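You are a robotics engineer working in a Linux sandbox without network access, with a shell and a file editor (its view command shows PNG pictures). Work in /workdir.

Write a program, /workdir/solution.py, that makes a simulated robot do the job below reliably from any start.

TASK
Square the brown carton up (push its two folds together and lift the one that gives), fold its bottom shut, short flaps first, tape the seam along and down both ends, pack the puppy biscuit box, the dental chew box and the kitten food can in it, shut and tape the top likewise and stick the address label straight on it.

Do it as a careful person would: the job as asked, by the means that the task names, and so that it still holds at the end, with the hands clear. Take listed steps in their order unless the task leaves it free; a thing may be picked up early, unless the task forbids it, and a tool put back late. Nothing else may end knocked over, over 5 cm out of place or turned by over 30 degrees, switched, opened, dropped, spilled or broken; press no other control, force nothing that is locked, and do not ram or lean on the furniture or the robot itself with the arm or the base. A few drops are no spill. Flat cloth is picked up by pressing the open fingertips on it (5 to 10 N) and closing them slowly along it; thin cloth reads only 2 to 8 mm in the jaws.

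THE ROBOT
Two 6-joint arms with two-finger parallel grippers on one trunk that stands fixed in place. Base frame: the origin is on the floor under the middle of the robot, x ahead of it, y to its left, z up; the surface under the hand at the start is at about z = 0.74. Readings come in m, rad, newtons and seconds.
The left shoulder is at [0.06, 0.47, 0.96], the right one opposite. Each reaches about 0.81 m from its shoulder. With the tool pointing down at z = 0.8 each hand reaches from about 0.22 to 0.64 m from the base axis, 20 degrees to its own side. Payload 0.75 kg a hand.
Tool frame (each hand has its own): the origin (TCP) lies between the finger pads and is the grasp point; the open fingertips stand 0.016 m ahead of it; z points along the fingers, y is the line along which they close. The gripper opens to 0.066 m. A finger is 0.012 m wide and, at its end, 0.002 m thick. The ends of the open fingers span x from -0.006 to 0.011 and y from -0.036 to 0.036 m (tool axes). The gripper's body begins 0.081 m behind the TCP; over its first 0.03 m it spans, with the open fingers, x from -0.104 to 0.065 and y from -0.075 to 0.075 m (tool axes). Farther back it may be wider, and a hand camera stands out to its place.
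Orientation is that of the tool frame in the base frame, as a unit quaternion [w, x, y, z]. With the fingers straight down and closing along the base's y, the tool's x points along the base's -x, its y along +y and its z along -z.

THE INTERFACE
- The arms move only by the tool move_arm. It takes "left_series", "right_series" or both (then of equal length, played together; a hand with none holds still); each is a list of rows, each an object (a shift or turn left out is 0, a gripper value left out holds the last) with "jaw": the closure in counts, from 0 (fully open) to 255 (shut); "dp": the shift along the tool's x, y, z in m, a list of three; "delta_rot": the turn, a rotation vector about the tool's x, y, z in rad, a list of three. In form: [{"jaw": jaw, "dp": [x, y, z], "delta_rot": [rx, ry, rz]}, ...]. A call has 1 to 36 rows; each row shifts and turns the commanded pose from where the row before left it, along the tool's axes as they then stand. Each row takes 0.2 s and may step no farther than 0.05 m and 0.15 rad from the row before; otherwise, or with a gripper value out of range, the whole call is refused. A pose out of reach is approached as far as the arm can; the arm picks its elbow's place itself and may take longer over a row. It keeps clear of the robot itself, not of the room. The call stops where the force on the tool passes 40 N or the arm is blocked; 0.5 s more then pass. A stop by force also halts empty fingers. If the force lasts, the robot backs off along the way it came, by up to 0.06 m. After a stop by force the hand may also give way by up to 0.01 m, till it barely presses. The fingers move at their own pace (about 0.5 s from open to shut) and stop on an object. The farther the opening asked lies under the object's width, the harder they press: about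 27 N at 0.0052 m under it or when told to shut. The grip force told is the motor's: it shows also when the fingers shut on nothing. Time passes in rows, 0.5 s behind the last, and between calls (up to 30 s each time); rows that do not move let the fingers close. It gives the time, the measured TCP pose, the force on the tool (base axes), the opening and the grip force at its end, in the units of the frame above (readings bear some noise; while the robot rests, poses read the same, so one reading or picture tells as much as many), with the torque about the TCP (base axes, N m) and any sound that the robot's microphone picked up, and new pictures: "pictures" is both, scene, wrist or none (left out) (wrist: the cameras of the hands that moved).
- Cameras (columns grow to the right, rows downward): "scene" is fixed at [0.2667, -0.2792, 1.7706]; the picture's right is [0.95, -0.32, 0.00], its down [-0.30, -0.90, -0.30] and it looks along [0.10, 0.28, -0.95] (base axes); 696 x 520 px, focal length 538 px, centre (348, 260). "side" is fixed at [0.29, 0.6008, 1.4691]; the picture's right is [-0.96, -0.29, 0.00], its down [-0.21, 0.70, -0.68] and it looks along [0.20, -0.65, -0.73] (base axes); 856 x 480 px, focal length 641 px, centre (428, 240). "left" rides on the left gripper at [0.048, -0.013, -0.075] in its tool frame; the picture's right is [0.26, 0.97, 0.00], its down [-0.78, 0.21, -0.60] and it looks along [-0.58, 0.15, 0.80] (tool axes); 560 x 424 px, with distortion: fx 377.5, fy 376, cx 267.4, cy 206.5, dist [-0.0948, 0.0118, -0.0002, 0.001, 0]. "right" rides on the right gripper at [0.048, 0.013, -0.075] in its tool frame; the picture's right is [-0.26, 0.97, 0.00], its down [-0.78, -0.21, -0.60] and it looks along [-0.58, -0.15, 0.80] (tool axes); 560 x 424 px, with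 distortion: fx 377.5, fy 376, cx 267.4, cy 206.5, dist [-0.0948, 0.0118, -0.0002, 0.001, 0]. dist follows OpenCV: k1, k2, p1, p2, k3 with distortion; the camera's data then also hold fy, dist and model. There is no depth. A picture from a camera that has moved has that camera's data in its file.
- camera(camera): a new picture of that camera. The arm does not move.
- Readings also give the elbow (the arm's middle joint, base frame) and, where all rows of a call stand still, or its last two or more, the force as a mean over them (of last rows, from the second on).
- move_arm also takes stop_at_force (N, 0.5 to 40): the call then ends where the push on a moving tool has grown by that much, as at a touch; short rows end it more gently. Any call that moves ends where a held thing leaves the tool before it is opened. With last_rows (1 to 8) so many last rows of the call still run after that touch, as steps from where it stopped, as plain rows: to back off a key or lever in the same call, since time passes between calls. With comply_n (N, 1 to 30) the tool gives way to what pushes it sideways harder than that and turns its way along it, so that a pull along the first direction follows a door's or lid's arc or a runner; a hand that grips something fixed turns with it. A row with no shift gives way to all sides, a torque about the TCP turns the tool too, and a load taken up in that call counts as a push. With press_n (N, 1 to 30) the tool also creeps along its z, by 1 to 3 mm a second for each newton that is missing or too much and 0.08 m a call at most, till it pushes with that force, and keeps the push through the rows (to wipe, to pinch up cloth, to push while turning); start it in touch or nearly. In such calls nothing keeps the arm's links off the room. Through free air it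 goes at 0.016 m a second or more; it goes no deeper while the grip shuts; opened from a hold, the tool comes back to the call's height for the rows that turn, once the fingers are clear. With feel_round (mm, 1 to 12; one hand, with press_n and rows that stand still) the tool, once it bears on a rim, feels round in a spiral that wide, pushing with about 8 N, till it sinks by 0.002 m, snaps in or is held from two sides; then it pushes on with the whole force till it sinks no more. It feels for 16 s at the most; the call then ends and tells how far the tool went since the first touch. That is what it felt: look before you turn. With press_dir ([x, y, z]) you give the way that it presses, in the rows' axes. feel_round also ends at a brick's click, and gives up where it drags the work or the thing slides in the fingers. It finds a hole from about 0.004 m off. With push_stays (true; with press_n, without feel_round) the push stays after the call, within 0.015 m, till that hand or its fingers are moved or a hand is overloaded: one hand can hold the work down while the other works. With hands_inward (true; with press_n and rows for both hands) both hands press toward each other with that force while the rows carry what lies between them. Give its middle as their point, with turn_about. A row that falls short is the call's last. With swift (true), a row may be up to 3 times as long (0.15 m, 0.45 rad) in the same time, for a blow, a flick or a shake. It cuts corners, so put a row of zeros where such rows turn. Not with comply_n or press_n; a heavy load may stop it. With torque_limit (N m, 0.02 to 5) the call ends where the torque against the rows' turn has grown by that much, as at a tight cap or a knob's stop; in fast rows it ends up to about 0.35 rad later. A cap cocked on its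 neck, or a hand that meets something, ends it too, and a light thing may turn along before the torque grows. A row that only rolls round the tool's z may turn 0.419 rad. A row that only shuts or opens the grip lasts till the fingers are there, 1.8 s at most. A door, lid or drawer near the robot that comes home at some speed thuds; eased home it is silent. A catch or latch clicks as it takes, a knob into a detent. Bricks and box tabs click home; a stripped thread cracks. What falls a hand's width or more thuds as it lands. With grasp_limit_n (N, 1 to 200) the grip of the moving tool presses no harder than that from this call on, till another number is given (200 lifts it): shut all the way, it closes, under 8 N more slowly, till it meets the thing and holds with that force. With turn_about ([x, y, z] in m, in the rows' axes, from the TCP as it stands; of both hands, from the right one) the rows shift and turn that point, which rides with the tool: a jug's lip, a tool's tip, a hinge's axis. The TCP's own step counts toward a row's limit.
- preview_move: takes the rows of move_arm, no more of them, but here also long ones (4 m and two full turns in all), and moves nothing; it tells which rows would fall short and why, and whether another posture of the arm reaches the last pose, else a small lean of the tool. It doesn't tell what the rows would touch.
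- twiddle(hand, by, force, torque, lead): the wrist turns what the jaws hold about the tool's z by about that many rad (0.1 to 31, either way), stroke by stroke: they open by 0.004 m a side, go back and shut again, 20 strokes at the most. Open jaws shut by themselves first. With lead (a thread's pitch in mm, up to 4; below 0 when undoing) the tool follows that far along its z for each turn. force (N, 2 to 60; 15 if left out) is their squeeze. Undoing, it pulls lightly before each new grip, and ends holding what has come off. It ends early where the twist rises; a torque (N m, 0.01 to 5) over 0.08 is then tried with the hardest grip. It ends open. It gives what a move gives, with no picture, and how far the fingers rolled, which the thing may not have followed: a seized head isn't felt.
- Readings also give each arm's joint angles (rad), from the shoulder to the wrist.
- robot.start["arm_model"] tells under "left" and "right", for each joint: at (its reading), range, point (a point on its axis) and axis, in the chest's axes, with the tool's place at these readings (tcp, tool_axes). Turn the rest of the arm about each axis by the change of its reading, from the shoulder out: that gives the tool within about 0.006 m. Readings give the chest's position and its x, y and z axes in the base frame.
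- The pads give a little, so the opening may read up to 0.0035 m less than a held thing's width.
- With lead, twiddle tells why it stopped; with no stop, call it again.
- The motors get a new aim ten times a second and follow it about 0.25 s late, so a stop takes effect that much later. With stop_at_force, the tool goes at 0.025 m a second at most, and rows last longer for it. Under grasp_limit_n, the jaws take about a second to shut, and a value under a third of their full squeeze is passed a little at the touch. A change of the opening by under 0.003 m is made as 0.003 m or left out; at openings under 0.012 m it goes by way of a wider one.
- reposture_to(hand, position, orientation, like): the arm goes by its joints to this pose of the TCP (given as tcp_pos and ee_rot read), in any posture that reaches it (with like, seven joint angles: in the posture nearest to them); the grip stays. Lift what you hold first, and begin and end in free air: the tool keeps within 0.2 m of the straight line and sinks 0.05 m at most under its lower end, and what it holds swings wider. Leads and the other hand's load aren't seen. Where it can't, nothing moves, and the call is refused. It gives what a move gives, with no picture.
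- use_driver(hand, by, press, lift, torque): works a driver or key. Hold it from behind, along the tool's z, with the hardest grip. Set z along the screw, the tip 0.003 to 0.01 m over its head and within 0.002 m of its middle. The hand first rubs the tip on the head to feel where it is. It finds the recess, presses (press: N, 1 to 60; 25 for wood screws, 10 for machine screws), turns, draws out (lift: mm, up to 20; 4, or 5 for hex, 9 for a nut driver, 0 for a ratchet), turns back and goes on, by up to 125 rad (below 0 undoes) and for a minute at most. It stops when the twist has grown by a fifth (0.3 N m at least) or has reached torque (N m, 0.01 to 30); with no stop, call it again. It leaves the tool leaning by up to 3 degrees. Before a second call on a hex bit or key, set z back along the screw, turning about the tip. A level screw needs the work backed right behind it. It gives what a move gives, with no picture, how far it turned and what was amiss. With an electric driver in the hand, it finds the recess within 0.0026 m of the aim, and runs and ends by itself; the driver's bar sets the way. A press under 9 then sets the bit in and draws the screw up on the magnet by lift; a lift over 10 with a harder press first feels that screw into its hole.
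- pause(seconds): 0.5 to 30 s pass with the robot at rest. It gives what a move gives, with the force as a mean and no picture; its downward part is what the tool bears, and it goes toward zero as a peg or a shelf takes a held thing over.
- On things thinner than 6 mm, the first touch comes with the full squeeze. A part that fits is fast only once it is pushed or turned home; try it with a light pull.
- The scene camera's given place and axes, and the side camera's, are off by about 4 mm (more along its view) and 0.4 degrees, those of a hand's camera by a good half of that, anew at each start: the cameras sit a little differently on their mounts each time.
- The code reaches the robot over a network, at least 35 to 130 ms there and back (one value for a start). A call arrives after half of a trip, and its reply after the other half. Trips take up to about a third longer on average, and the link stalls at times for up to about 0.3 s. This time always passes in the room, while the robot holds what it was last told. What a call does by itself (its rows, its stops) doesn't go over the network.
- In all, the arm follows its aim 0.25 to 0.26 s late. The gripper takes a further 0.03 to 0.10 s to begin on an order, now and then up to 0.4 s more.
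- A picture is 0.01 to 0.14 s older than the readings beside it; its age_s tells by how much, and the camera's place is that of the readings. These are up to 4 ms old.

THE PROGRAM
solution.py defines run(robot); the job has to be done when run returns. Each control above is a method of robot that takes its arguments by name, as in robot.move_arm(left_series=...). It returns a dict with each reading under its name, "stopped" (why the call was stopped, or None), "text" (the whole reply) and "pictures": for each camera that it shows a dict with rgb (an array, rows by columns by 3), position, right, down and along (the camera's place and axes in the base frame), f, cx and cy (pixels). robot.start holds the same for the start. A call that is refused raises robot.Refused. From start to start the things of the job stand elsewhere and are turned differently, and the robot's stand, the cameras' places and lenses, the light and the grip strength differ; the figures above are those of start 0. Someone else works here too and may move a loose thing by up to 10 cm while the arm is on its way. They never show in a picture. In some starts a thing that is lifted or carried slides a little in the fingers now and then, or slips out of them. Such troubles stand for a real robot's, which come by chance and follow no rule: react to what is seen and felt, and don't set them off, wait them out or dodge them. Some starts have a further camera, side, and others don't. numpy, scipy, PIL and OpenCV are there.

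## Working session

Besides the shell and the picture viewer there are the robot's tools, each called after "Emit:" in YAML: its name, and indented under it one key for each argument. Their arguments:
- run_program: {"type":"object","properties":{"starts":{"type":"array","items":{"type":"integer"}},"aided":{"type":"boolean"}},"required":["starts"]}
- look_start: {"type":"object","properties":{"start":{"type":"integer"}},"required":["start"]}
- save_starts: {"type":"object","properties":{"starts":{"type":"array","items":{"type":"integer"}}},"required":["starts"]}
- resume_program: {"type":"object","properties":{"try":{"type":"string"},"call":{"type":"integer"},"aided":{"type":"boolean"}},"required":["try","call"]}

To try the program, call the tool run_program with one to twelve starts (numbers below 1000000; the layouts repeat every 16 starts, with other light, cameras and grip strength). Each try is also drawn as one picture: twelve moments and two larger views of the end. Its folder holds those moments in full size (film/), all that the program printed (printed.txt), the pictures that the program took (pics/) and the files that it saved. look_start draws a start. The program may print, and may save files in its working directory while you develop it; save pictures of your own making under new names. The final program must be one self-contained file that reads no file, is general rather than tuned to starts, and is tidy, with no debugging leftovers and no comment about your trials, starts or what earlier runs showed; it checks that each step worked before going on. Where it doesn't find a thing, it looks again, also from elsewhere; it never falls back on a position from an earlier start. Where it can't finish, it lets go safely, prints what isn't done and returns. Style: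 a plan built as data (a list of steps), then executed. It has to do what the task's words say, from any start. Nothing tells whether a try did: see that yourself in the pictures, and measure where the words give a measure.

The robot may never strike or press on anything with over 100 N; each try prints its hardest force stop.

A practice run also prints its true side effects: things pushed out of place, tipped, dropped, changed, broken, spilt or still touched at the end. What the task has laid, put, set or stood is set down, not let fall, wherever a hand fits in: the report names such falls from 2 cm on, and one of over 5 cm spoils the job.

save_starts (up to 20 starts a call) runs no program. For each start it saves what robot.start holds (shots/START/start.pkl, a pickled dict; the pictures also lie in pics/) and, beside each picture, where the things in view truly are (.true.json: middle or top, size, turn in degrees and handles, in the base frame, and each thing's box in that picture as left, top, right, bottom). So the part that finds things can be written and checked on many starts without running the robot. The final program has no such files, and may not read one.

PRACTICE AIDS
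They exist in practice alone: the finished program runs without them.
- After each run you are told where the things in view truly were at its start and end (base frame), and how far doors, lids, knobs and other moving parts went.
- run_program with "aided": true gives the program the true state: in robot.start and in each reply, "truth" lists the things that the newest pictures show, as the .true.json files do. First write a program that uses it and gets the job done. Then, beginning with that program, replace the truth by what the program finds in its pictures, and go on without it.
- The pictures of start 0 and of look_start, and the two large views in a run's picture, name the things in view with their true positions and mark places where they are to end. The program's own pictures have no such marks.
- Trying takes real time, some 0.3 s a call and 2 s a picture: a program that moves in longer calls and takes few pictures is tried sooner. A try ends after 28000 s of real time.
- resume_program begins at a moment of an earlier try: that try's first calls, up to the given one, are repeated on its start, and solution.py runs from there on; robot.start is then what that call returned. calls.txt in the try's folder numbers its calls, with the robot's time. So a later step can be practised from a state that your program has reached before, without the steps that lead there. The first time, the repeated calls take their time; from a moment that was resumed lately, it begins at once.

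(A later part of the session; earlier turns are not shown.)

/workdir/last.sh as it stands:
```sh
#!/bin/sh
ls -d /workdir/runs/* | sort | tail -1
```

Emit:
run_program:
  starts: [0,2,3,4,8,11,12,6]
  aided: true

```text
start 0: the program ran to its end; ended at 1245 s after 571 calls; force stops 0; side effects: none; picture: runs/124_start0/film.png
truly, at the start (base frame, m): brown carton middle [0.46, -0.113, 0.742], turned -90.0 degrees; puppy biscuit box middle [0.445, 0.137, 0.759], turned -86.0 degrees; brown carton inside top [0.415, -0.113, 0.828], turned -90.0 degrees; dental chew box middle [0.316, 0.192, 0.756], turned 68.0 degrees; kitten food can middle [0.369, 0.095, 0.759], turned -88.0 degrees; address label middle [0.575, 0.147, 0.815], turned -90.0 degrees; brown carton left bottom flap middle [0.37, -0.077, 0.749], turned to 0.0 degrees (shut 90.0, open 0.0); brown carton front bottom flap middle [0.366, -0.113, 0.742], turned to 0.0 degrees (shut 90.0, open 0.0); brown carton left wall middle [0.46, -0.077, 0.749], turned to 2.0 degrees (shut 90.0, open 0.0); orange ball middle [0.327, 0.301, 0.762], turned -90.0 degrees; brown carton back bottom flap middle [0.366, -0.282, 0.752], turned to 0.0 degrees (shut 90.0, open 0.0); blue ball middle [0.389, 0.301, 0.762], turned -90.0 degrees; brown carton back wall middle [0.46, -0.282, 0.752], turned to 178.0 degrees (shut 90.0, open 0.0); brown carton left top flap middle [0.55, -0.077, 0.749], turned to 0.0 degrees (shut 90.0, open 0.0); brown carton front top flap middle [0.554, -0.113, 0.742], turned to 0.0 degrees (shut 90.0, open 0.0); thumb nut middle [0.47, 0.27, 0.747], turned -90.0 degrees
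truly, at the end (base frame, m): brown carton middle [0.37, -0.223, 0.792], turned 161.0 degrees; kitten food can middle [0.37, -0.084, 0.766], turned -116.0 degrees; address label middle [0.575, 0.147, 0.815], turned -90.0 degrees; brown carton right top flap middle [0.323, -0.114, 0.839], turned to 90.0 degrees (shut 90.0, open 0.0); brown carton left top flap middle [0.471, -0.167, 0.839], turned to 90.0 degrees (shut 90.0, open 0.0); brown carton right wall middle [0.282, -0.101, 0.792], turned to 88.9 degrees (shut 90.0, open 0.0); brown carton left wall middle [0.512, -0.181, 0.792], turned to 88.9 degrees (shut 90.0, open 0.0); brown carton back top flap middle [0.41, -0.099, 0.843], turned to 90.3 degrees (shut 90.0, open 0.0); brown carton front top flap middle [0.384, -0.182, 0.843], turned to 90.2 degrees (shut 90.0, open 0.0); brown carton back wall middle [0.425, -0.058, 0.792], turned to 91.1 degrees (shut 90.0, open 0.0); spinner game leaflet middle [0.811, -0.414, 0.873], turned 90.0 degrees; red tape gun middle [0.489, -0.526, 0.769], turned 8.0 degrees; orange ball middle [0.327, 0.301, 0.762], turned -90.0 degrees; blue ball middle [0.389, 0.301, 0.762], turned -90.0 degrees; carton leaflet middle [0.809, 0.018, 0.873], turned -90.0 degrees; ball stand middle [0.358, 0.332, 0.744], turned -90.0 degrees
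truly, parts that move: brown carton left bottom flap turns from 90 (shut) to 0 (open) degrees: 0 at the start, -0.5 to 137.4 on the way, 89.7 at the end; brown carton front bottom flap turns from 90 (shut) to 0 (open) degrees: 0 at the start, -1.8 to 90.3 on the way, 90 at the end; brown carton left wall turns from 90 (shut) to 0 (open) degrees: 2 at the start, 2 to 131.9 on the way, 88.9 at the end; brown carton back bottom flap turns from 90 (shut) to 0 (open) degrees: 0 at the start, 0 to 90.3 on the way, 90 at the end; brown carton back wall turns from 90 (shut) to 0 (open) degrees: 178 at the start, 48.1 to 178 on the way, 91.1 at the end; brown carton left top flap turns from 90 (shut) to 0 (open) degrees: 0 at the start, -0.6 to 131.7 on the way, 90 at the end; brown carton front top flap turns from 90 (shut) to 0 (open) degrees: 0 at the start, -0.1 to 90.3 on the way, 90.2 at the end; brown carton back top flap turns from 90 (shut) to 0 (open) degrees: 0 at the start, -0.8 to 90.3 on the way, 90.3 at the end

start 2: the program ran to its end; ended at 1492 s after 690 calls; force stops 1, the hardest at 40 N; side effects: none; picture: runs/124_start2/film.png
truly, at the start (base frame, m): brown carton middle [0.412, -0.149, 0.742], turned -92.0 degrees; puppy biscuit box middle [0.422, 0.121, 0.759], turned 24.0 degrees; brown carton inside top [0.368, -0.147, 0.828], turned -92.0 degrees; dental chew box middle [0.388, 0.031, 0.756], turned -9.0 degrees; kitten food can middle [0.287, 0.036, 0.759], turned -108.0 degrees; address label middle [0.535, 0.052, 0.815], turned -94.0 degrees; brown carton back top flap middle [0.501, -0.321, 0.752], turned to 0.0 degrees (shut 90.0, open 0.0); brown carton back wall middle [0.407, -0.319, 0.752], turned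 to 178.0 degrees (shut 90.0, open 0.0); blue ball middle [0.339, 0.251, 0.762], turned -90.0 degrees; thumb nut middle [0.42, 0.221, 0.747], turned -90.0 degrees; orange ball middle [0.277, 0.251, 0.762], turned -90.0 degrees; brown carton back bottom flap middle [0.314, -0.316, 0.752], turned to 0.0 degrees (shut 90.0, open 0.0); brown carton left bottom flap middle [0.324, -0.111, 0.749], turned to 0.0 degrees (shut 90.0, open 0.0); pompom teaser middle [0.51, 0.217, 0.778], turned -90.0 degrees; label feeder middle [0.561, 0.051, 0.777], turned -94.0 degrees; brown carton left wall middle [0.413, -0.114, 0.749], turned to 2.0 degrees (shut 90.0, open 0.0)
truly, at the end (base frame, m): brown carton middle [0.361, -0.221, 0.792], turned 163.0 degrees; address label middle [0.398, -0.096, 0.845], turned -106.0 degrees; brown carton front top flap middle [0.374, -0.179, 0.843], turned to 90.1 degrees (shut 90.0, open 0.0); brown carton right top flap middle [0.31, -0.113, 0.839], turned to 90.0 degrees (shut 90.0, open 0.0); brown carton back top flap middle [0.396, -0.095, 0.843], turned to 90.3 degrees (shut 90.0, open 0.0); brown carton back wall middle [0.408, -0.053, 0.792], turned to 91.3 degrees (shut 90.0, open 0.0); brown carton right wall middle [0.268, -0.102, 0.792], turned to 88.7 degrees (shut 90.0, open 0.0); brown carton left top flap middle [0.46, -0.161, 0.839], turned to 90.0 degrees (shut 90.0, open 0.0); brown carton right bottom flap middle [0.31, -0.113, 0.745], turned to 89.7 degrees (shut 90.0, open 0.0); brown carton left wall middle [0.501, -0.172, 0.792], turned to 88.7 degrees (shut 90.0, open 0.0); label feeder middle [0.561, 0.051, 0.777], turned -93.0 degrees; blue ball middle [0.339, 0.251, 0.762], turned -90.0 degrees; orange ball middle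 [0.277, 0.251, 0.762], turned -90.0 degrees; thumb nut middle [0.42, 0.221, 0.747], turned -90.0 degrees; pompom teaser middle [0.51, 0.217, 0.778], turned -90.0 degrees; ball stand middle [0.308, 0.283, 0.744], turned -90.0 degrees
truly, parts that move: brown carton back top flap turns from 90 (shut) to 0 (open) degrees: 0 at the start, -1.4 to 90.3 on the way, 90.3 at the end; brown carton back wall turns from 90 (shut) to 0 (open) degrees: 178 at the start, 45 to 178 on the way, 91.3 at the end; brown carton back bottom flap turns from 90 (shut) to 0 (open) degrees: 0 at the start, -1.2 to 90.3 on the way, 90 at the end; brown carton left bottom flap turns from 90 (shut) to 0 (open) degrees: 0 at the start, 0 to 137.6 on the way, 89.7 at the end; brown carton left wall turns from 90 (shut) to 0 (open) degrees: 2 at the start, 2 to 135 on the way, 88.7 at the end; brown carton right bottom flap turns from 90 (shut) to 0 (open) degrees: -0 at the start, -0 to 137.4 on the way, 89.7 at the end; brown carton front bottom flap turns from 90 (shut) to 0 (open) degrees: 0 at the start, -0.4 to 90.3 on the way, 90 at the end; brown carton left top flap turns from 90 (shut) to 0 (open) degrees: 0 at the start, -0.1 to 130.1 on the way, 90 at the end

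start 3: the program ran to its end; ended at 661 s after 275 calls; force stops 0; side effects: none; picture: runs/124_start3/film.png
truly, at the start (base frame, m): brown carton middle [0.373, -0.189, 0.742], turned -88.0 degrees; puppy biscuit box middle [0.408, 0.07, 0.759], turned -117.0 degrees; brown carton inside top [0.328, -0.191, 0.828], turned -88.0 degrees; dental chew box middle [0.319, 0.175, 0.756], turned -173.0 degrees; kitten food can middle [0.293, 0.07, 0.759], turned -81.0 degrees; address label middle [0.544, 0.124, 0.815], turned -95.0 degrees; blue ball middle [0.339, 0.251, 0.762], turned -90.0 degrees; thumb nut middle [0.42, 0.221, 0.747], turned -90.0 degrees; orange ball middle [0.277, 0.251, 0.762], turned -90.0 degrees; brown carton left bottom flap middle [0.281, -0.158, 0.749], turned to 0.0 degrees (shut 90.0, open 0.0); brown carton left wall middle [0.371, -0.154, 0.749], turned to 2.0 degrees (shut 90.0, open 0.0); pompom teaser middle [0.51, 0.217, 0.778], turned -90.0 degrees; brown carton front bottom flap middle [0.279, -0.193, 0.742], turned to 0.0 degrees (shut 90.0, open 0.0); label feeder middle [0.57, 0.121, 0.777], turned -95.0 degrees; ball stand middle [0.308, 0.283, 0.744], turned -90.0 degrees; yellow ball middle [0.339, 0.313, 0.762], turned -90.0 degrees
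truly, at the end (base frame, m): brown carton middle [0.333, -0.218, 0.876], turned -17.0 degrees; puppy biscuit box middle [0.408, 0.07, 0.759], turned -117.0 degrees; brown carton inside top [0.359, -0.135, 0.921], turned -17.0 degrees; dental chew box middle [0.319, 0.175, 0.756], turned -173.0 degrees; kitten food can middle [0.293, 0.07, 0.759], turned -81.0 degrees; address label middle [0.544, 0.124, 0.815], turned -95.0 degrees; brown carton left bottom flap middle [0.286, -0.113, 0.923], turned to 90.0 degrees (shut 90.0, open 0.0); brown carton left wall middle [0.245, -0.099, 0.876], turned to 88.4 degrees (shut 90.0, open 0.0); brown carton right bottom flap middle [0.437, -0.158, 0.923], turned to 90.0 degrees (shut 90.0, open 0.0); brown carton right wall middle [0.478, -0.172, 0.876], turned to 88.4 degrees (shut 90.0, open 0.0); brown carton back bottom flap middle [0.377, -0.095, 0.927], turned to 90.3 degrees (shut 90.0, open 0.0); brown carton front bottom flap middle [0.346, -0.177, 0.927], turned to 90.2 degrees (shut 90.0, open 0.0); brown carton back wall middle [0.39, -0.054, 0.876], turned to 91.6 degrees (shut 90.0, open 0.0); brown carton right top flap middle [0.478, -0.172, 0.787], turned to 0.1 degrees (shut 90.0, open 0.0); brown carton left top flap middle [0.245, -0.099, 0.787], turned to 0.0 degrees (shut 90.0, open 0.0); spinner game leaflet middle [0.761, -0.463, 0.873], turned 90.0 degrees
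truly, parts that move: brown carton left bottom flap turns from 90 (shut) to 0 (open) degrees: 0 at the start, 0 to 137.1 on the way, 90 at the end; brown carton left wall turns from 90 (shut) to 0 (open) degrees: 2 at the start, 2 to 132.2 on the way, 88.4 at the end; brown carton front bottom flap turns from 90 (shut) to 0 (open) degrees: 0 at the start, -0.3 to 90.4 on the way, 90.2 at the end; brown carton back wall turns from 90 (shut) to 0 (open) degrees: 178 at the start, 47.8 to 178 on the way, 91.6 at the end; brown carton back bottom flap turns from 90 (shut) to 0 (open) degrees: 0 at the start, 0 to 90.4 on the way, 90.3 at the end; brown carton back top flap turns from 90 (shut) to 0 (open) degrees: 0 at the start, -1.7 to 2.4 on the way, 1.5 at the end; brown carton left top flap turns from 90 (shut) to 0 (open) degrees: 0 at the start, 0 to 0 on the way, 0 at the end; brown carton front top flap turns from 90 (shut) to 0 (open) degrees: 0 at the start, 0 to 3.8 on the way, 3.8 at the end

start 4: the program ran to its end; ended at 597 s after 279 calls; force stops 3, the hardest at 45 N; side effects: none; picture: runs/124_start4/film.png
truly, at the start (base frame, m): brown carton middle [0.493, -0.005, 0.742], turned -84.0 degrees; puppy biscuit box middle [0.467, 0.215, 0.759], turned -90.0 degrees; brown carton inside top [0.449, -0.009, 0.828], turned -84.0 degrees; dental chew box middle [0.362, 0.3, 0.756], turned -76.0 degrees; kitten food can middle [0.325, 0.179, 0.759], turned -85.0 degrees; address label middle [0.555, 0.2, 0.815], turned -87.0 degrees; brown carton front bottom flap middle [0.4, -0.015, 0.742], turned to 0.0 degrees (shut 90.0, open 0.0); brown carton left bottom flap middle [0.4, 0.021, 0.749], turned to 0.0 degrees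 (shut 90.0, open 0.0); brown carton back bottom flap middle [0.417, -0.183, 0.752], turned to 0.0 degrees (shut 90.0, open 0.0); brown carton left wall middle [0.489, 0.03, 0.749], turned to 2.0 degrees (shut 90.0, open 0.0); orange ball middle [0.327, 0.401, 0.762], turned -90.0 degrees; blue ball middle [0.389, 0.401, 0.762], turned -90.0 degrees; brown carton back wall middle [0.511, -0.174, 0.752], turned to 178.0 degrees (shut 90.0, open 0.0); green ball middle [0.327, 0.463, 0.762], turned -90.0 degrees; yellow ball middle [0.389, 0.463, 0.762], turned -90.0 degrees; thumb nut middle [0.47, 0.37, 0.747], turned -90.0 degrees
truly, at the end (base frame, m): brown carton middle [0.45, -0.304, 0.792], turned -159.0 degrees; puppy biscuit box middle [0.467, 0.215, 0.759], turned -90.0 degrees; brown carton inside top [0.418, -0.223, 0.748], turned -159.0 degrees; dental chew box middle [0.362, 0.3, 0.756], turned -76.0 degrees; kitten food can middle [0.325, 0.179, 0.759], turned -85.0 degrees; address label middle [0.555, 0.2, 0.815], turned -87.0 degrees; brown carton right top flap middle [0.302, -0.268, 0.882], turned to -0.0 degrees (shut 90.0, open 0.0); brown carton back top flap middle [0.383, -0.145, 0.886], turned to 1.4 degrees (shut 90.0, open 0.0); brown carton front top flap middle [0.449, -0.303, 0.886], turned to 1.4 degrees (shut 90.0, open 0.0); brown carton right wall middle [0.302, -0.268, 0.792], turned to 88.3 degrees (shut 90.0, open 0.0); brown carton back wall middle [0.382, -0.144, 0.792], turned to 91.7 degrees (shut 90.0, open 0.0); brown carton left top flap middle [0.529, -0.18, 0.882], turned to 0.0 degrees (shut 90.0, open 0.0); brown carton right bottom flap middle [0.342, -0.252, 0.746], turned to 89.9 degrees (shut 90.0, open 0.0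); brown carton back bottom flap middle [0.398, -0.184, 0.742], turned to 90.2 degrees (shut 90.0, open 0.0); brown carton left wall middle [0.53, -0.18, 0.792], turned to 88.3 degrees (shut 90.0, open 0.0); brown carton front bottom flap middle [0.434, -0.264, 0.742], turned to 90.1 degrees (shut 90.0, open 0.0)
truly, parts that move: brown carton front bottom flap turns from 90 (shut) to 0 (open) degrees: 0 at the start, -1.1 to 90.3 on the way, 90.1 at the end; brown carton left bottom flap turns from 90 (shut) to 0 (open) degrees: 0 at the start, 0 to 137.7 on the way, 89.9 at the end; brown carton back bottom flap turns from 90 (shut) to 0 (open) degrees: 0 at the start, 0 to 90.3 on the way, 90.2 at the end; brown carton left wall turns from 90 (shut) to 0 (open) degrees: 2 at the start, 2 to 132.8 on the way, 88.3 at the end; brown carton back wall turns from 90 (shut) to 0 (open) degrees: 178 at the start, 47.2 to 178 on the way, 91.7 at the end; brown carton right wall turns from 90 (shut) to 0 (open) degrees: 2 at the start, 2 to 132.8 on the way, 88.3 at the end; brown carton right bottom flap turns from 90 (shut) to 0 (open) degrees: -0 at the start, -0 to 137.4 on the way, 89.9 at the end; brown carton back top flap turns from 90 (shut) to 0 (open) degrees: 0 at the start, -0.4 to 8.7 on the way, 1.4 at the end

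start 8: the program ran to its end; ended at 1122 s after 496 calls; force stops 0; side effects: none; picture: runs/124_start8/film.png
truly, at the start (base frame, m): brown carton middle [0.433, -0.139, 0.742], turned -71.0 degrees; puppy biscuit box middle [0.424, 0.103, 0.759], turned 88.0 degrees; brown carton inside top [0.391, -0.153, 0.828], turned -71.0 degrees; dental chew box middle [0.39, 0.22, 0.756], turned 153.0 degrees; kitten food can middle [0.318, 0.08, 0.759], turned -88.0 degrees; address label middle [0.604, 0.088, 0.815], turned -84.0 degrees; brown carton left bottom flap middle [0.336, -0.134, 0.749], turned to 0.0 degrees (shut 90.0, open 0.0); brown carton front bottom flap middle [0.344, -0.169, 0.742], turned to 0.0 degrees (shut 90.0, open 0.0); brown carton left wall middle [0.421, -0.106, 0.749], turned to 2.0 degrees (shut 90.0, open 0.0); brown carton left top flap middle [0.507, -0.077, 0.749], turned to 0.0 degrees (shut 90.0, open 0.0); orange ball middle [0.327, 0.301, 0.762], turned -90.0 degrees; brown carton back bottom flap middle [0.398, -0.33, 0.752], turned to 0.0 degrees (shut 90.0, open 0.0); brown carton front top flap middle [0.522, -0.109, 0.742], turned to 0.0 degrees (shut 90.0, open 0.0); blue ball middle [0.389, 0.301, 0.762], turned -90.0 degrees; brown carton back wall middle [0.487, -0.3, 0.752], turned to 178.0 degrees (shut 90.0, open 0.0); brown carton right bottom flap middle [0.413, -0.362, 0.745], turned to -0.0 degrees (shut 90.0, open 0.0)
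truly, at the end (base frame, m): brown carton middle [0.38, -0.217, 0.792], turned 161.0 degrees; address label middle [0.416, -0.095, 0.845], turned -109.0 degrees; brown carton right top flap middle [0.333, -0.108, 0.839], turned to 90.0 degrees (shut 90.0, open 0.0); brown carton front top flap middle [0.394, -0.176, 0.843], turned to 90.1 degrees (shut 90.0, open 0.0); brown carton back top flap middle [0.419, -0.093, 0.843], turned to 90.3 degrees (shut 90.0, open 0.0); brown carton right wall middle [0.292, -0.094, 0.792], turned to 88.7 degrees (shut 90.0, open 0.0); brown carton back wall middle [0.434, -0.052, 0.792], turned to 91.3 degrees (shut 90.0, open 0.0); brown carton left top flap middle [0.481, -0.161, 0.839], turned to 90.0 degrees (shut 90.0, open 0.0); brown carton right bottom flap middle [0.333, -0.108, 0.745], turned to 89.7 degrees (shut 90.0, open 0.0); brown carton front bottom flap middle [0.394, -0.176, 0.742], turned to 90.0 degrees (shut 90.0, open 0.0); brown carton left wall middle [0.522, -0.174, 0.792], turned to 88.7 degrees (shut 90.0, open 0.0); orange ball middle [0.327, 0.301, 0.762], turned -90.0 degrees; blue ball middle [0.389, 0.301, 0.762], turned -90.0 degrees; label feeder middle [0.63, 0.09, 0.777], turned -84.0 degrees; thumb nut middle [0.47, 0.27, 0.747], turned -90.0 degrees; pompom teaser middle [0.56, 0.267, 0.778], turned -90.0 degrees
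truly, parts that move: brown carton left bottom flap turns from 90 (shut) to 0 (open) degrees: 0 at the start, 0 to 137.4 on the way, 89.7 at the end; brown carton front bottom flap turns from 90 (shut) to 0 (open) degrees: 0 at the start, -1 to 90.3 on the way, 90 at the end; brown carton left wall turns from 90 (shut) to 0 (open) degrees: 2 at the start, 2 to 131.4 on the way, 88.7 at the end; brown carton left top flap turns from 90 (shut) to 0 (open) degrees: 0 at the start, -0.1 to 129.8 on the way, 90 at the end; brown carton back bottom flap turns from 90 (shut) to 0 (open) degrees: 0 at the start, 0 to 90.3 on the way, 90 at the end; brown carton front top flap turns from 90 (shut) to 0 (open) degrees: 0 at the start, -1.3 to 90.3 on the way, 90.1 at the end; brown carton back wall turns from 90 (shut) to 0 (open) degrees: 178 at the start, 48.6 to 178 on the way, 91.3 at the end; brown carton right bottom flap turns from 90 (shut) to 0 (open) degrees: -0 at the start, -0 to 137.4 on the way, 89.7 at the end

start 11: the program ran to its end; ended at 666 s after 319 calls; force stops 1, the hardest at 43 N; side effects: none; picture: runs/124_start11/film.png
truly, at the start (base frame, m): brown carton middle [0.369, -0.159, 0.742], turned -76.0 degrees; puppy biscuit box middle [0.486, 0.105, 0.759], turned -74.0 degrees; brown carton inside top [0.325, -0.169, 0.828], turned -76.0 degrees; dental chew box middle [0.349, 0.145, 0.756], turned 7.0 degrees; kitten food can middle [0.328, 0.036, 0.759], turned 60.0 degrees; address label middle [0.597, 0.083, 0.815], turned -98.0 degrees; orange ball middle [0.327, 0.301, 0.762], turned -90.0 degrees; blue ball middle [0.389, 0.301, 0.762], turned -90.0 degrees; thumb nut middle [0.47, 0.27, 0.747],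 turned -90.0 degrees; brown carton left wall middle [0.361, -0.124, 0.749], turned to 2.0 degrees (shut 90.0, open 0.0); ball stand middle [0.358, 0.332, 0.744], turned -90.0 degrees; brown carton left bottom flap middle [0.273, -0.145, 0.749], turned to 0.0 degrees (shut 90.0, open 0.0); brown carton left top flap middle [0.448, -0.103, 0.749], turned to 0.0 degrees (shut 90.0, open 0.0); green ball middle [0.327, 0.363, 0.762], turned -90.0 degrees; brown carton front bottom flap middle [0.278, -0.18, 0.742], turned to 0.0 degrees (shut 90.0, open 0.0); yellow ball middle [0.389, 0.363, 0.762], turned -90.0 degrees
truly, at the end (base frame, m): brown carton middle [0.408, -0.338, 0.792], turned -170.0 degrees; puppy biscuit box middle [0.403, -0.298, 0.766], turned 11.0 degrees; brown carton inside top [0.392, -0.253, 0.748], turned -170.0 degrees; dental chew box middle [0.349, 0.145, 0.756], turned 7.0 degrees; kitten food can middle [0.328, 0.038, 0.759], turned 59.0 degrees; address label middle [0.597, 0.083, 0.815], turned -98.0 degrees; brown carton right top flap middle [0.271, -0.275, 0.882], turned to -0.3 degrees (shut 90.0, open 0.0); brown carton back top flap middle [0.374, -0.169, 0.886], turned to 1.3 degrees (shut 90.0, open 0.0); brown carton front top flap middle [0.408, -0.337, 0.886], turned to 1.4 degrees (shut 90.0, open 0.0); brown carton right wall middle [0.271, -0.275, 0.792], turned to 88.9 degrees (shut 90.0, open 0.0); brown carton back wall middle [0.374, -0.168, 0.792], turned to 91.1 degrees (shut 90.0, open 0.0); brown carton left top flap middle [0.51, -0.231, 0.882], turned to 0.5 degrees (shut 90.0, open 0.0); brown carton right bottom flap middle [0.313, -0.267, 0.746], turned to 89.9 degrees (shut 90.0, open 0.0); brown carton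 back bottom flap middle [0.381, -0.211, 0.742], turned to 90.2 degrees (shut 90.0, open 0.0); brown carton front bottom flap middle [0.4, -0.296, 0.742], turned to 90.2 degrees (shut 90.0, open 0.0); brown carton left wall middle [0.511, -0.231, 0.792], turned to 88.9 degrees (shut 90.0, open 0.0)
truly, parts that move: brown carton left wall turns from 90 (shut) to 0 (open) degrees: 2 at the start, 2 to 135 on the way, 88.9 at the end; brown carton left bottom flap turns from 90 (shut) to 0 (open) degrees: 0 at the start, 0 to 137.2 on the way, 89.9 at the end; brown carton left top flap turns from 90 (shut) to 0 (open) degrees: 0 at the start, 0 to 0.5 on the way, 0.5 at the end; brown carton front bottom flap turns from 90 (shut) to 0 (open) degrees: 0 at the start, -0.4 to 90.3 on the way, 90.2 at the end; brown carton right bottom flap turns from 90 (shut) to 0 (open) degrees: -0 at the start, -0 to 137.3 on the way, 89.9 at the end; brown carton back bottom flap turns from 90 (shut) to 0 (open) degrees: 0 at the start, 0 to 90.3 on the way, 90.2 at the end; brown carton right wall turns from 90 (shut) to 0 (open) degrees: 2 at the start, 2 to 135 on the way, 88.9 at the end; brown carton back wall turns from 90 (shut) to 0 (open) degrees: 178 at the start, 45 to 178 on the way, 91.1 at the end

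start 12: the program ran to its end; ended at 324 s after 176 calls; force stops 0; side effects: none; picture: runs/124_start12/film.png
truly, at the start (base frame, m): brown carton middle [0.435, -0.103, 0.742], turned -69.0 degrees; puppy biscuit box middle [0.431, 0.142, 0.759], turned 103.0 degrees; brown carton inside top [0.393, -0.119, 0.828], turned -69.0 degrees; dental chew box middle [0.334, 0.251, 0.756], turned -136.0 degrees; kitten food can middle [0.282, 0.023, 0.759], turned -78.0 degrees; address label middle [0.536, 0.151, 0.815], turned -85.0 degrees; brown carton front bottom flap middle [0.347, -0.137, 0.742], turned to 0.0 degrees (shut 90.0, open 0.0); brown carton left bottom flap middle [0.338, -0.102, 0.749], turned to 0.0 degrees (shut 90.0, open 0.0); brown carton back bottom flap middle [0.407, -0.295, 0.752], turned to 0.0 degrees (shut 90.0, open 0.0); brown carton left wall middle [0.422, -0.07, 0.749], turned to 2.0 degrees (shut 90.0, open 0.0); brown carton back wall middle [0.495, -0.262, 0.752], turned to 178.0 degrees (shut 90.0, open 0.0); brown carton right bottom flap middle [0.423, -0.327, 0.745], turned to -0.0 degrees (shut 90.0, open 0.0); brown carton front top flap middle [0.523, -0.07, 0.742], turned to 0.0 degrees (shut 90.0, open 0.0); brown carton left top flap middle [0.507, -0.039, 0.749], turned to 0.0 degrees (shut 90.0, open 0.0); brown carton back top flap middle [0.583, -0.229, 0.752], turned to 0.0 degrees (shut 90.0, open 0.0); blue ball middle [0.339, 0.351, 0.762], turned -90.0 degrees
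truly, at the end (base frame, m): brown carton middle [0.479, -0.195, 0.742], turned -85.0 degrees; puppy biscuit box middle [0.431, 0.142, 0.759], turned 103.0 degrees; brown carton inside top [0.434, -0.199, 0.828], turned -85.0 degrees; dental chew box middle [0.334, 0.251, 0.756], turned -136.0 degrees; kitten food can middle [0.282, 0.023, 0.759], turned -78.0 degrees; address label middle [0.536, 0.151, 0.815], turned -85.0 degrees; brown carton back bottom flap middle [0.388, -0.234, 0.912], turned to 0.2 degrees (shut 90.0, open 0.0); brown carton back wall middle [0.482, -0.226, 0.913], turned to 100.7 degrees (shut 90.0, open 0.0); brown carton left bottom flap middle [0.38, -0.097, 0.828], turned to 0.2 degrees (shut 90.0, open 0.0); brown carton left wall middle [0.47, -0.089, 0.828], turned to 79.3 degrees (shut 90.0, open 0.0); brown carton right bottom flap middle [0.401, -0.34, 0.827], turned to 0.0 degrees (shut 90.0, open 0.0); brown carton left top flap middle [0.559, -0.082, 0.828], turned to 0.2 degrees (shut 90.0, open 0.0); brown carton back top flap middle [0.575, -0.218, 0.912], turned to 0.2 degrees (shut 90.0, open 0.0); brown carton right wall middle [0.491, -0.332, 0.827], turned to 79.3 degrees (shut 90.0, open 0.0); brown carton front bottom flap middle [0.385, -0.203, 0.742], turned to 0.1 degrees (shut 90.0, open 0.0); brown carton right top flap middle [0.58, -0.324, 0.827], turned to -0.0 degrees (shut 90.0, open 0.0)
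truly, parts that move: brown carton front bottom flap turns from 90 (shut) to 0 (open) degrees: 0 at the start, 0 to 0.1 on the way, 0.1 at the end; brown carton left bottom flap turns from 90 (shut) to 0 (open) degrees: 0 at the start, 0 to 0.3 on the way, 0.2 at the end; brown carton back bottom flap turns from 90 (shut) to 0 (open) degrees: 0 at the start, 0 to 0.2 on the way, 0.2 at the end; brown carton left wall turns from 90 (shut) to 0 (open) degrees: 2 at the start, 2 to 114.5 on the way, 79.3 at the end; brown carton back wall turns from 90 (shut) to 0 (open) degrees: 178 at the start, 65.5 to 178 on the way, 100.7 at the end; brown carton right bottom flap turns from 90 (shut) to 0 (open) degrees: -0 at the start, -0 to -0 on the way, 0 at the end; brown carton front top flap turns from 90 (shut) to 0 (open) degrees: 0 at the start, 0 to 0.1 on the way, 0.1 at the end; brown carton left top flap turns from 90 (shut) to 0 (open) degrees: 0 at the start, 0 to 0.3 on the way, 0.2 at the end

start 6: the program ran to its end; ended at 586 s after 250 calls; force stops 0; side effects: none; picture: runs/124_start6/film.png
truly, at the start (base frame, m): brown carton middle [0.372, -0.172, 0.742], turned -92.0 degrees; puppy biscuit box middle [0.402, 0.034, 0.759], turned -146.0 degrees; brown carton inside top [0.327, -0.17, 0.828], turned -92.0 degrees; dental chew box middle [0.351, 0.153, 0.756], turned 117.0 degrees; kitten food can middle [0.289, 0.048, 0.759], turned -75.0 degrees; address label middle [0.529, 0.061, 0.815], turned -82.0 degrees; brown carton left wall middle [0.373, -0.137, 0.749], turned to 2.0 degrees (shut 90.0, open 0.0); brown carton left top flap middle [0.463, -0.14, 0.749], turned to 0.0 degrees (shut 90.0, open 0.0); brown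 carton left bottom flap middle [0.283, -0.133, 0.749], turned to 0.0 degrees (shut 90.0, open 0.0); brown carton front top flap middle [0.466, -0.175, 0.742], turned to 0.0 degrees (shut 90.0, open 0.0); brown carton front bottom flap middle [0.278, -0.168, 0.742], turned to 0.0 degrees (shut 90.0, open 0.0); brown carton back wall middle [0.366, -0.342, 0.752], turned to 178.0 degrees (shut 90.0, open 0.0); brown carton back top flap middle [0.46, -0.345, 0.752], turned to 0.0 degrees (shut 90.0, open 0.0); brown carton back bottom flap middle [0.272, -0.338, 0.752], turned to 0.0 degrees (shut 90.0, open 0.0); brown carton right wall middle [0.365, -0.377, 0.745], turned to 2.0 degrees (shut 90.0, open 0.0); brown carton right bottom flap middle [0.275, -0.373, 0.745], turned to -0.0 degrees (shut 90.0, open 0.0)
truly, at the end (base frame, m): brown carton middle [0.307, -0.224, 0.876], turned -24.0 degrees; puppy biscuit box middle [0.402, 0.034, 0.759], turned -146.0 degrees; brown carton inside top [0.342, -0.145, 0.921], turned -24.0 degrees; dental chew box middle [0.351, 0.153, 0.756], turned 117.0 degrees; kitten food can middle [0.289, 0.048, 0.759], turned -75.0 degrees; address label middle [0.529, 0.061, 0.815], turned -82.0 degrees; brown carton left bottom flap middle [0.271, -0.114, 0.923], turned to 90.0 degrees (shut 90.0, open 0.0); brown carton right bottom flap middle [0.416, -0.176, 0.923], turned to 90.0 degrees (shut 90.0, open 0.0); brown carton left wall middle [0.232, -0.096, 0.876], turned to 89.1 degrees (shut 90.0, open 0.0); brown carton right wall middle [0.455, -0.194, 0.876], turned to 89.1 degrees (shut 90.0, open 0.0); brown carton front bottom flap middle [0.325, -0.184, 0.927], turned to 90.2 degrees (shut 90.0, open 0.0); brown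 carton back bottom flap middle [0.362, -0.106, 0.927], turned to 90.3 degrees (shut 90.0, open 0.0); brown carton back wall middle [0.38, -0.066, 0.876], turned to 90.9 degrees (shut 90.0, open 0.0); brown carton right top flap middle [0.455, -0.194, 0.787], turned to 0.0 degrees (shut 90.0, open 0.0); brown carton left top flap middle [0.232, -0.096, 0.787], turned to 0.0 degrees (shut 90.0, open 0.0); red tape gun middle [0.408, -0.536, 0.769], turned 18.0 degrees
truly, parts that move: brown carton left wall turns from 90 (shut) to 0 (open) degrees: 2 at the start, 2 to 131.6 on the way, 89.1 at the end; brown carton left top flap turns from 90 (shut) to 0 (open) degrees: 0 at the start, 0 to 0 on the way, 0 at the end; brown carton left bottom flap turns from 90 (shut) to 0 (open) degrees: 0 at the start, 0 to 138.3 on the way, 90 at the end; brown carton front top flap turns from 90 (shut) to 0 (open) degrees: 0 at the start, -0.5 to 3.5 on the way, -0.5 at the end; brown carton front bottom flap turns from 90 (shut) to 0 (open) degrees: 0 at the start, 0 to 90.3 on the way, 90.2 at the end; brown carton back wall turns from 90 (shut) to 0 (open) degrees: 178 at the start, 48.4 to 178 on the way, 90.9 at the end; brown carton back top flap turns from 90 (shut) to 0 (open) degrees: 0 at the start, -1.5 to 1.9 on the way, 1.8 at the end; brown carton back bottom flap turns from 90 (shut) to 0 (open) degrees: 0 at the start, 0 to 90.3 on the way, 90.3 at the end
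```

```bash
cd /workdir; ls; cat log.sh; for s in 0 2 3 4 6 8 11 12; do echo "=== $s"; grep -nE "STEP|Trouble|CHECK|NOT DONE|ALL DONE" runs/124_start$s/printed.txt | cut -c1-190; done
```

```text
__pycache__
build.py
dev
exp
last.sh
log.sh
mk.sh
mont.py
old
pics
runs
shots
show.sh
solution.py
src
start0
v
#!/bin/bash
d=${1:+runs/$1}; d=${d:-$(./last.sh)}
sed -E 's/ wall=(89|90)| (bb|fb|lb|rb)=90| t90//g' $d/log.txt | grep -v 'MOVED.*76[36]\]$' | cut -c1-${W:-130}
=== 0
=== 2
=== 3
=== 4
=== 6
=== 8
=== 11
=== 12
```

```bash
cd /workdir; ls runs | tail -12; ls runs/124_start0; for s in 0 2 3 4 6 8 11 12; do echo "=== $s"; grep -nE "STEP|Trouble|CHECK|NOT DONE|ALL DONE" runs/124_start$s/log.txt | cut -c1-190; done
```

```text
120_start1
121_start1
122_start0
123_start0
124_start0
124_start11
124_start12
124_start2
124_start3
124_start4
124_start6
124_start8
calls.txt
film
film.png
grip194.pkl
grip457.pkl
grip525.pkl
log.txt
look104.pkl
look107.pkl
look116.pkl
look134.pkl
look143.pkl
look153.pkl
look173.pkl
look180.pkl
look182.pkl
look238.pkl
look243.pkl
look267.pkl
look271.pkl
look273.pkl
look284.pkl
look30.pkl
look301.pkl
look306.pkl
look310.pkl
look312.pkl
look324.pkl
look33.pkl
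look341.pkl
look346.pkl
look350.pkl
look352.pkl
look363.pkl
look381.pkl
look386.pkl
look397.pkl
look406.pkl
look416.pkl
look436.pkl
look443.pkl
look445.pkl
look46.pkl
look49.pkl
look499.pkl
look504.pkl
look511.pkl
look513.pkl
look566.pkl
look571.pkl
look62.pkl
look72.pkl
look75.pkl
look89.pkl
look92.pkl
pics
printed.txt
solution.py
state.pkl
=== 0
1:STEP 0 find the things [0] t=0
8:STEP 1 square the carton up [30] t=56.5
18:Trouble, trying to square the carton up: a fingertip slipped off the carton's fold.
22:  CHECK FAILED
32:Trouble, trying to square the carton up: a fingertip slipped off the carton's fold.
36:  CHECK FAILED
56:  CHECK FAILED
66:  CHECK FAILED
73:STEP 2 stand the carton up [116] t=249.9
88:STEP 3 fold the short flaps of the bottom [134] t=280.0
94:STEP 4 fold the long flaps of the bottom [143] t=309.2
115:STEP 5 tape the bottom [173] t=405.8
170:STEP 6 turn the carton over [243] t=568.9
191:STEP 7 pack the puppy biscuit box [267] t=605.3
219:STEP 8 pack the dental chew box [306] t=670.8
247:STEP 9 pack the kitten food can [346] t=737.8
275:STEP 10 check the contents [386] t=796.3
276:STEP 11 fold the short flaps of the top [386] t=796.3
292:STEP 12 fold the long flaps of the top [406] t=839.1
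316:STEP 13 tape the top [436] t=936.9
369:  CHECK FAILED
422:  CHECK FAILED
423:NOT DONE tape the top
=== 2
1:STEP 0 find the things [0] t=0
8:STEP 1 square the carton up [30] t=55.1
16:Trouble, trying to square the carton up: a fingertip slipped off the carton's fold.
20:  CHECK FAILED
28:Trouble, trying to square the carton up: a fingertip slipped off the carton's fold.
32:  CHECK FAILED
50:Trouble, trying to square the carton up: a fingertip slipped off the carton's fold.
54:  CHECK FAILED
78:Trouble, trying to square the carton up: the arms have no room for squaring.
82:  CHECK FAILED
103:  CHECK FAILED
113:  CHECK FAILED
120:Trouble, trying to square the carton up: a move was stopped (stopped in row 24 (right hand): the force on the tool passed its limit at 40 N (the readings are from after the stop); the co
124:  CHECK FAILED
131:STEP 2 stand the carton up [190] t=424.4
146:STEP 3 fold the short flaps of the bottom [208] t=453.7
152:STEP 4 fold the long flaps of the bottom [218] t=484.0
173:STEP 5 tape the bottom [247] t=574.1
200:Trouble, trying to tape the bottom: the tape does not stick to the carton.
210:  CHECK FAILED
260:STEP 6 turn the carton over [359] t=820.4
281:STEP 7 pack the puppy biscuit box [383] t=861.5
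309:STEP 8 pack the dental chew box [422] t=922.8
336:STEP 9 pack the kitten food can [461] t=982.4
355:STEP 10 check the contents [489] t=1019.1
356:STEP 11 fold the short flaps of the top [489] t=1019.1
371:STEP 12 fold the long flaps of the top [509] t=1061.9
395:STEP 13 tape the top [539] t=1166.6
426:Trouble, trying to tape the top: a move was stopped (out of reach).
436:  CHECK FAILED
487:STEP 14 stick the address label on [659] t=1433.0
504:Trouble, trying to stick the address label on: a move was stopped (out of reach).
508:ALL DONE
=== 3
1:STEP 0 find the things [0] t=0
8:STEP 1 square the carton up [30] t=55.8
21:  CHECK FAILED
31:  CHECK FAILED
38:STEP 2 stand the carton up [74] t=180.4
53:STEP 3 fold the short flaps of the bottom [92] t=208.3
59:STEP 4 fold the long flaps of the bottom [101] t=237.4
80:STEP 5 tape the bottom [130] t=325.8
137:  CHECK FAILED
194:  CHECK FAILED
195:NOT DONE tape the bottom
=== 4
1:STEP 0 find the things [0] t=0
8:STEP 1 square the carton up [30] t=55.5
29:  CHECK FAILED
39:  CHECK FAILED
46:STEP 2 stand the carton up [84] t=192.9
61:STEP 3 fold the short flaps of the bottom [102] t=222.1
67:STEP 4 fold the long flaps of the bottom [111] t=252.9
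88:STEP 5 tape the bottom [141] t=348.4
138:STEP 6 turn the carton over [206] t=504.5
159:STEP 7 pack the puppy biscuit box [231] t=549.3
165:Trouble, trying to pack the puppy biscuit box: a move was stopped (stopped in row 4 (left hand): the force on the tool passed its limit at 45 N (the readings are from after the stop); th
169:  CHECK FAILED
175:Trouble, trying to pack the puppy biscuit box: a move was stopped (stopped in row 4 (left hand): the force on the tool passed its limit at 43 N (the readings are from after the stop); th
179:  CHECK FAILED
185:Trouble, trying to pack the puppy biscuit box: a move was stopped (stopped in row 4 (left hand): the force on the tool passed its limit at 45 N (the readings are from after the stop); th
189:  CHECK FAILED
190:NOT DONE pack the puppy biscuit box
=== 6
1:STEP 0 find the things [0] t=0
8:STEP 1 square the carton up [30] t=56.5
21:  CHECK FAILED
31:  CHECK FAILED
38:STEP 2 stand the carton up [74] t=178.8
53:STEP 3 fold the short flaps of the bottom [92] t=209.9
59:STEP 4 fold the long flaps of the bottom [101] t=240.5
80:STEP 5 tape the bottom [130] t=330.4
107:Trouble, trying to tape the bottom: the tape does not stick to the carton.
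117:  CHECK FAILED
174:  CHECK FAILED
175:NOT DONE tape the bottom
=== 8
1:STEP 0 find the things [0] t=0
8:STEP 1 square the carton up [30] t=56.6
29:  CHECK FAILED
39:  CHECK FAILED
46:STEP 2 stand the carton up [84] t=201.8
61:STEP 3 fold the short flaps of the bottom [103] t=231.2
67:STEP 4 fold the long flaps of the bottom [112] t=262.4
88:STEP 5 tape the bottom [142] t=360.2
140:STEP 6 turn the carton over [210] t=525.3
161:STEP 7 pack the puppy biscuit box [234] t=561.5
189:STEP 8 pack the dental chew box [273] t=626.0
217:STEP 9 pack the kitten food can [312] t=688.1
245:STEP 10 check the contents [351] t=747.5
246:STEP 11 fold the short flaps of the top [351] t=747.5
262:STEP 12 fold the long flaps of the top [370] t=789.9
286:STEP 13 tape the top [400] t=891.1
338:STEP 14 stick the address label on [467] t=1048.7
356:ALL DONE
=== 11
1:STEP 0 find the things [0] t=0
8:STEP 1 square the carton up [30] t=55.5
17:Trouble, trying to square the carton up: a fingertip slipped off the carton's fold.
21:  CHECK FAILED
31:Trouble, trying to square the carton up: a fingertip slipped off the carton's fold.
35:  CHECK FAILED
48:  CHECK FAILED
58:  CHECK FAILED
65:Trouble, trying to square the carton up: a move was stopped (stopped in row 23 (right hand): the force on the tool passed its limit at 43 N (the readings are from after the stop); the com
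69:STEP 2 stand the carton up [108] t=229.1
84:STEP 3 fold the short flaps of the bottom [126] t=259.4
90:STEP 4 fold the long flaps of the bottom [135] t=290.2
111:STEP 5 tape the bottom [165] t=379.1
160:STEP 6 turn the carton over [230] t=539.0
181:STEP 7 pack the puppy biscuit box [254] t=575.3
188:Trouble, trying to pack the puppy biscuit box: something is in the way of the puppy biscuit box.
192:  CHECK FAILED
220:  CHECK FAILED
223:Trouble, trying to pack the puppy biscuit box: the arms have no room for packing.
227:  CHECK FAILED
228:NOT DONE pack the puppy biscuit box
=== 12
1:STEP 0 find the things [0] t=0
8:STEP 1 square the carton up [30] t=54.2
38:Trouble, trying to square the carton up: a fingertip slipped off the carton's fold.
42:  CHECK FAILED
53:Trouble, trying to square the carton up: a move was stopped (stopped in row 4 (right hand): the arm was blocked; the commanded pose is now the measured one).
57:  CHECK FAILED
77:  CHECK FAILED
87:  CHECK FAILED
91:Trouble, trying to square the carton up: the left arm cannot reach [ 0.449 -0.056  0.853].
95:  CHECK FAILED
99:Trouble, trying to square the carton up: the left arm cannot reach [ 0.45  -0.059  0.853].
103:  CHECK FAILED
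107:Trouble, trying to square the carton up: the left arm cannot reach [ 0.449 -0.059  0.853].
111:  CHECK FAILED
115:Trouble, trying to square the carton up: the left arm cannot reach [ 0.448 -0.059  0.853].
119:  CHECK FAILED
120:NOT DONE square the carton up
```

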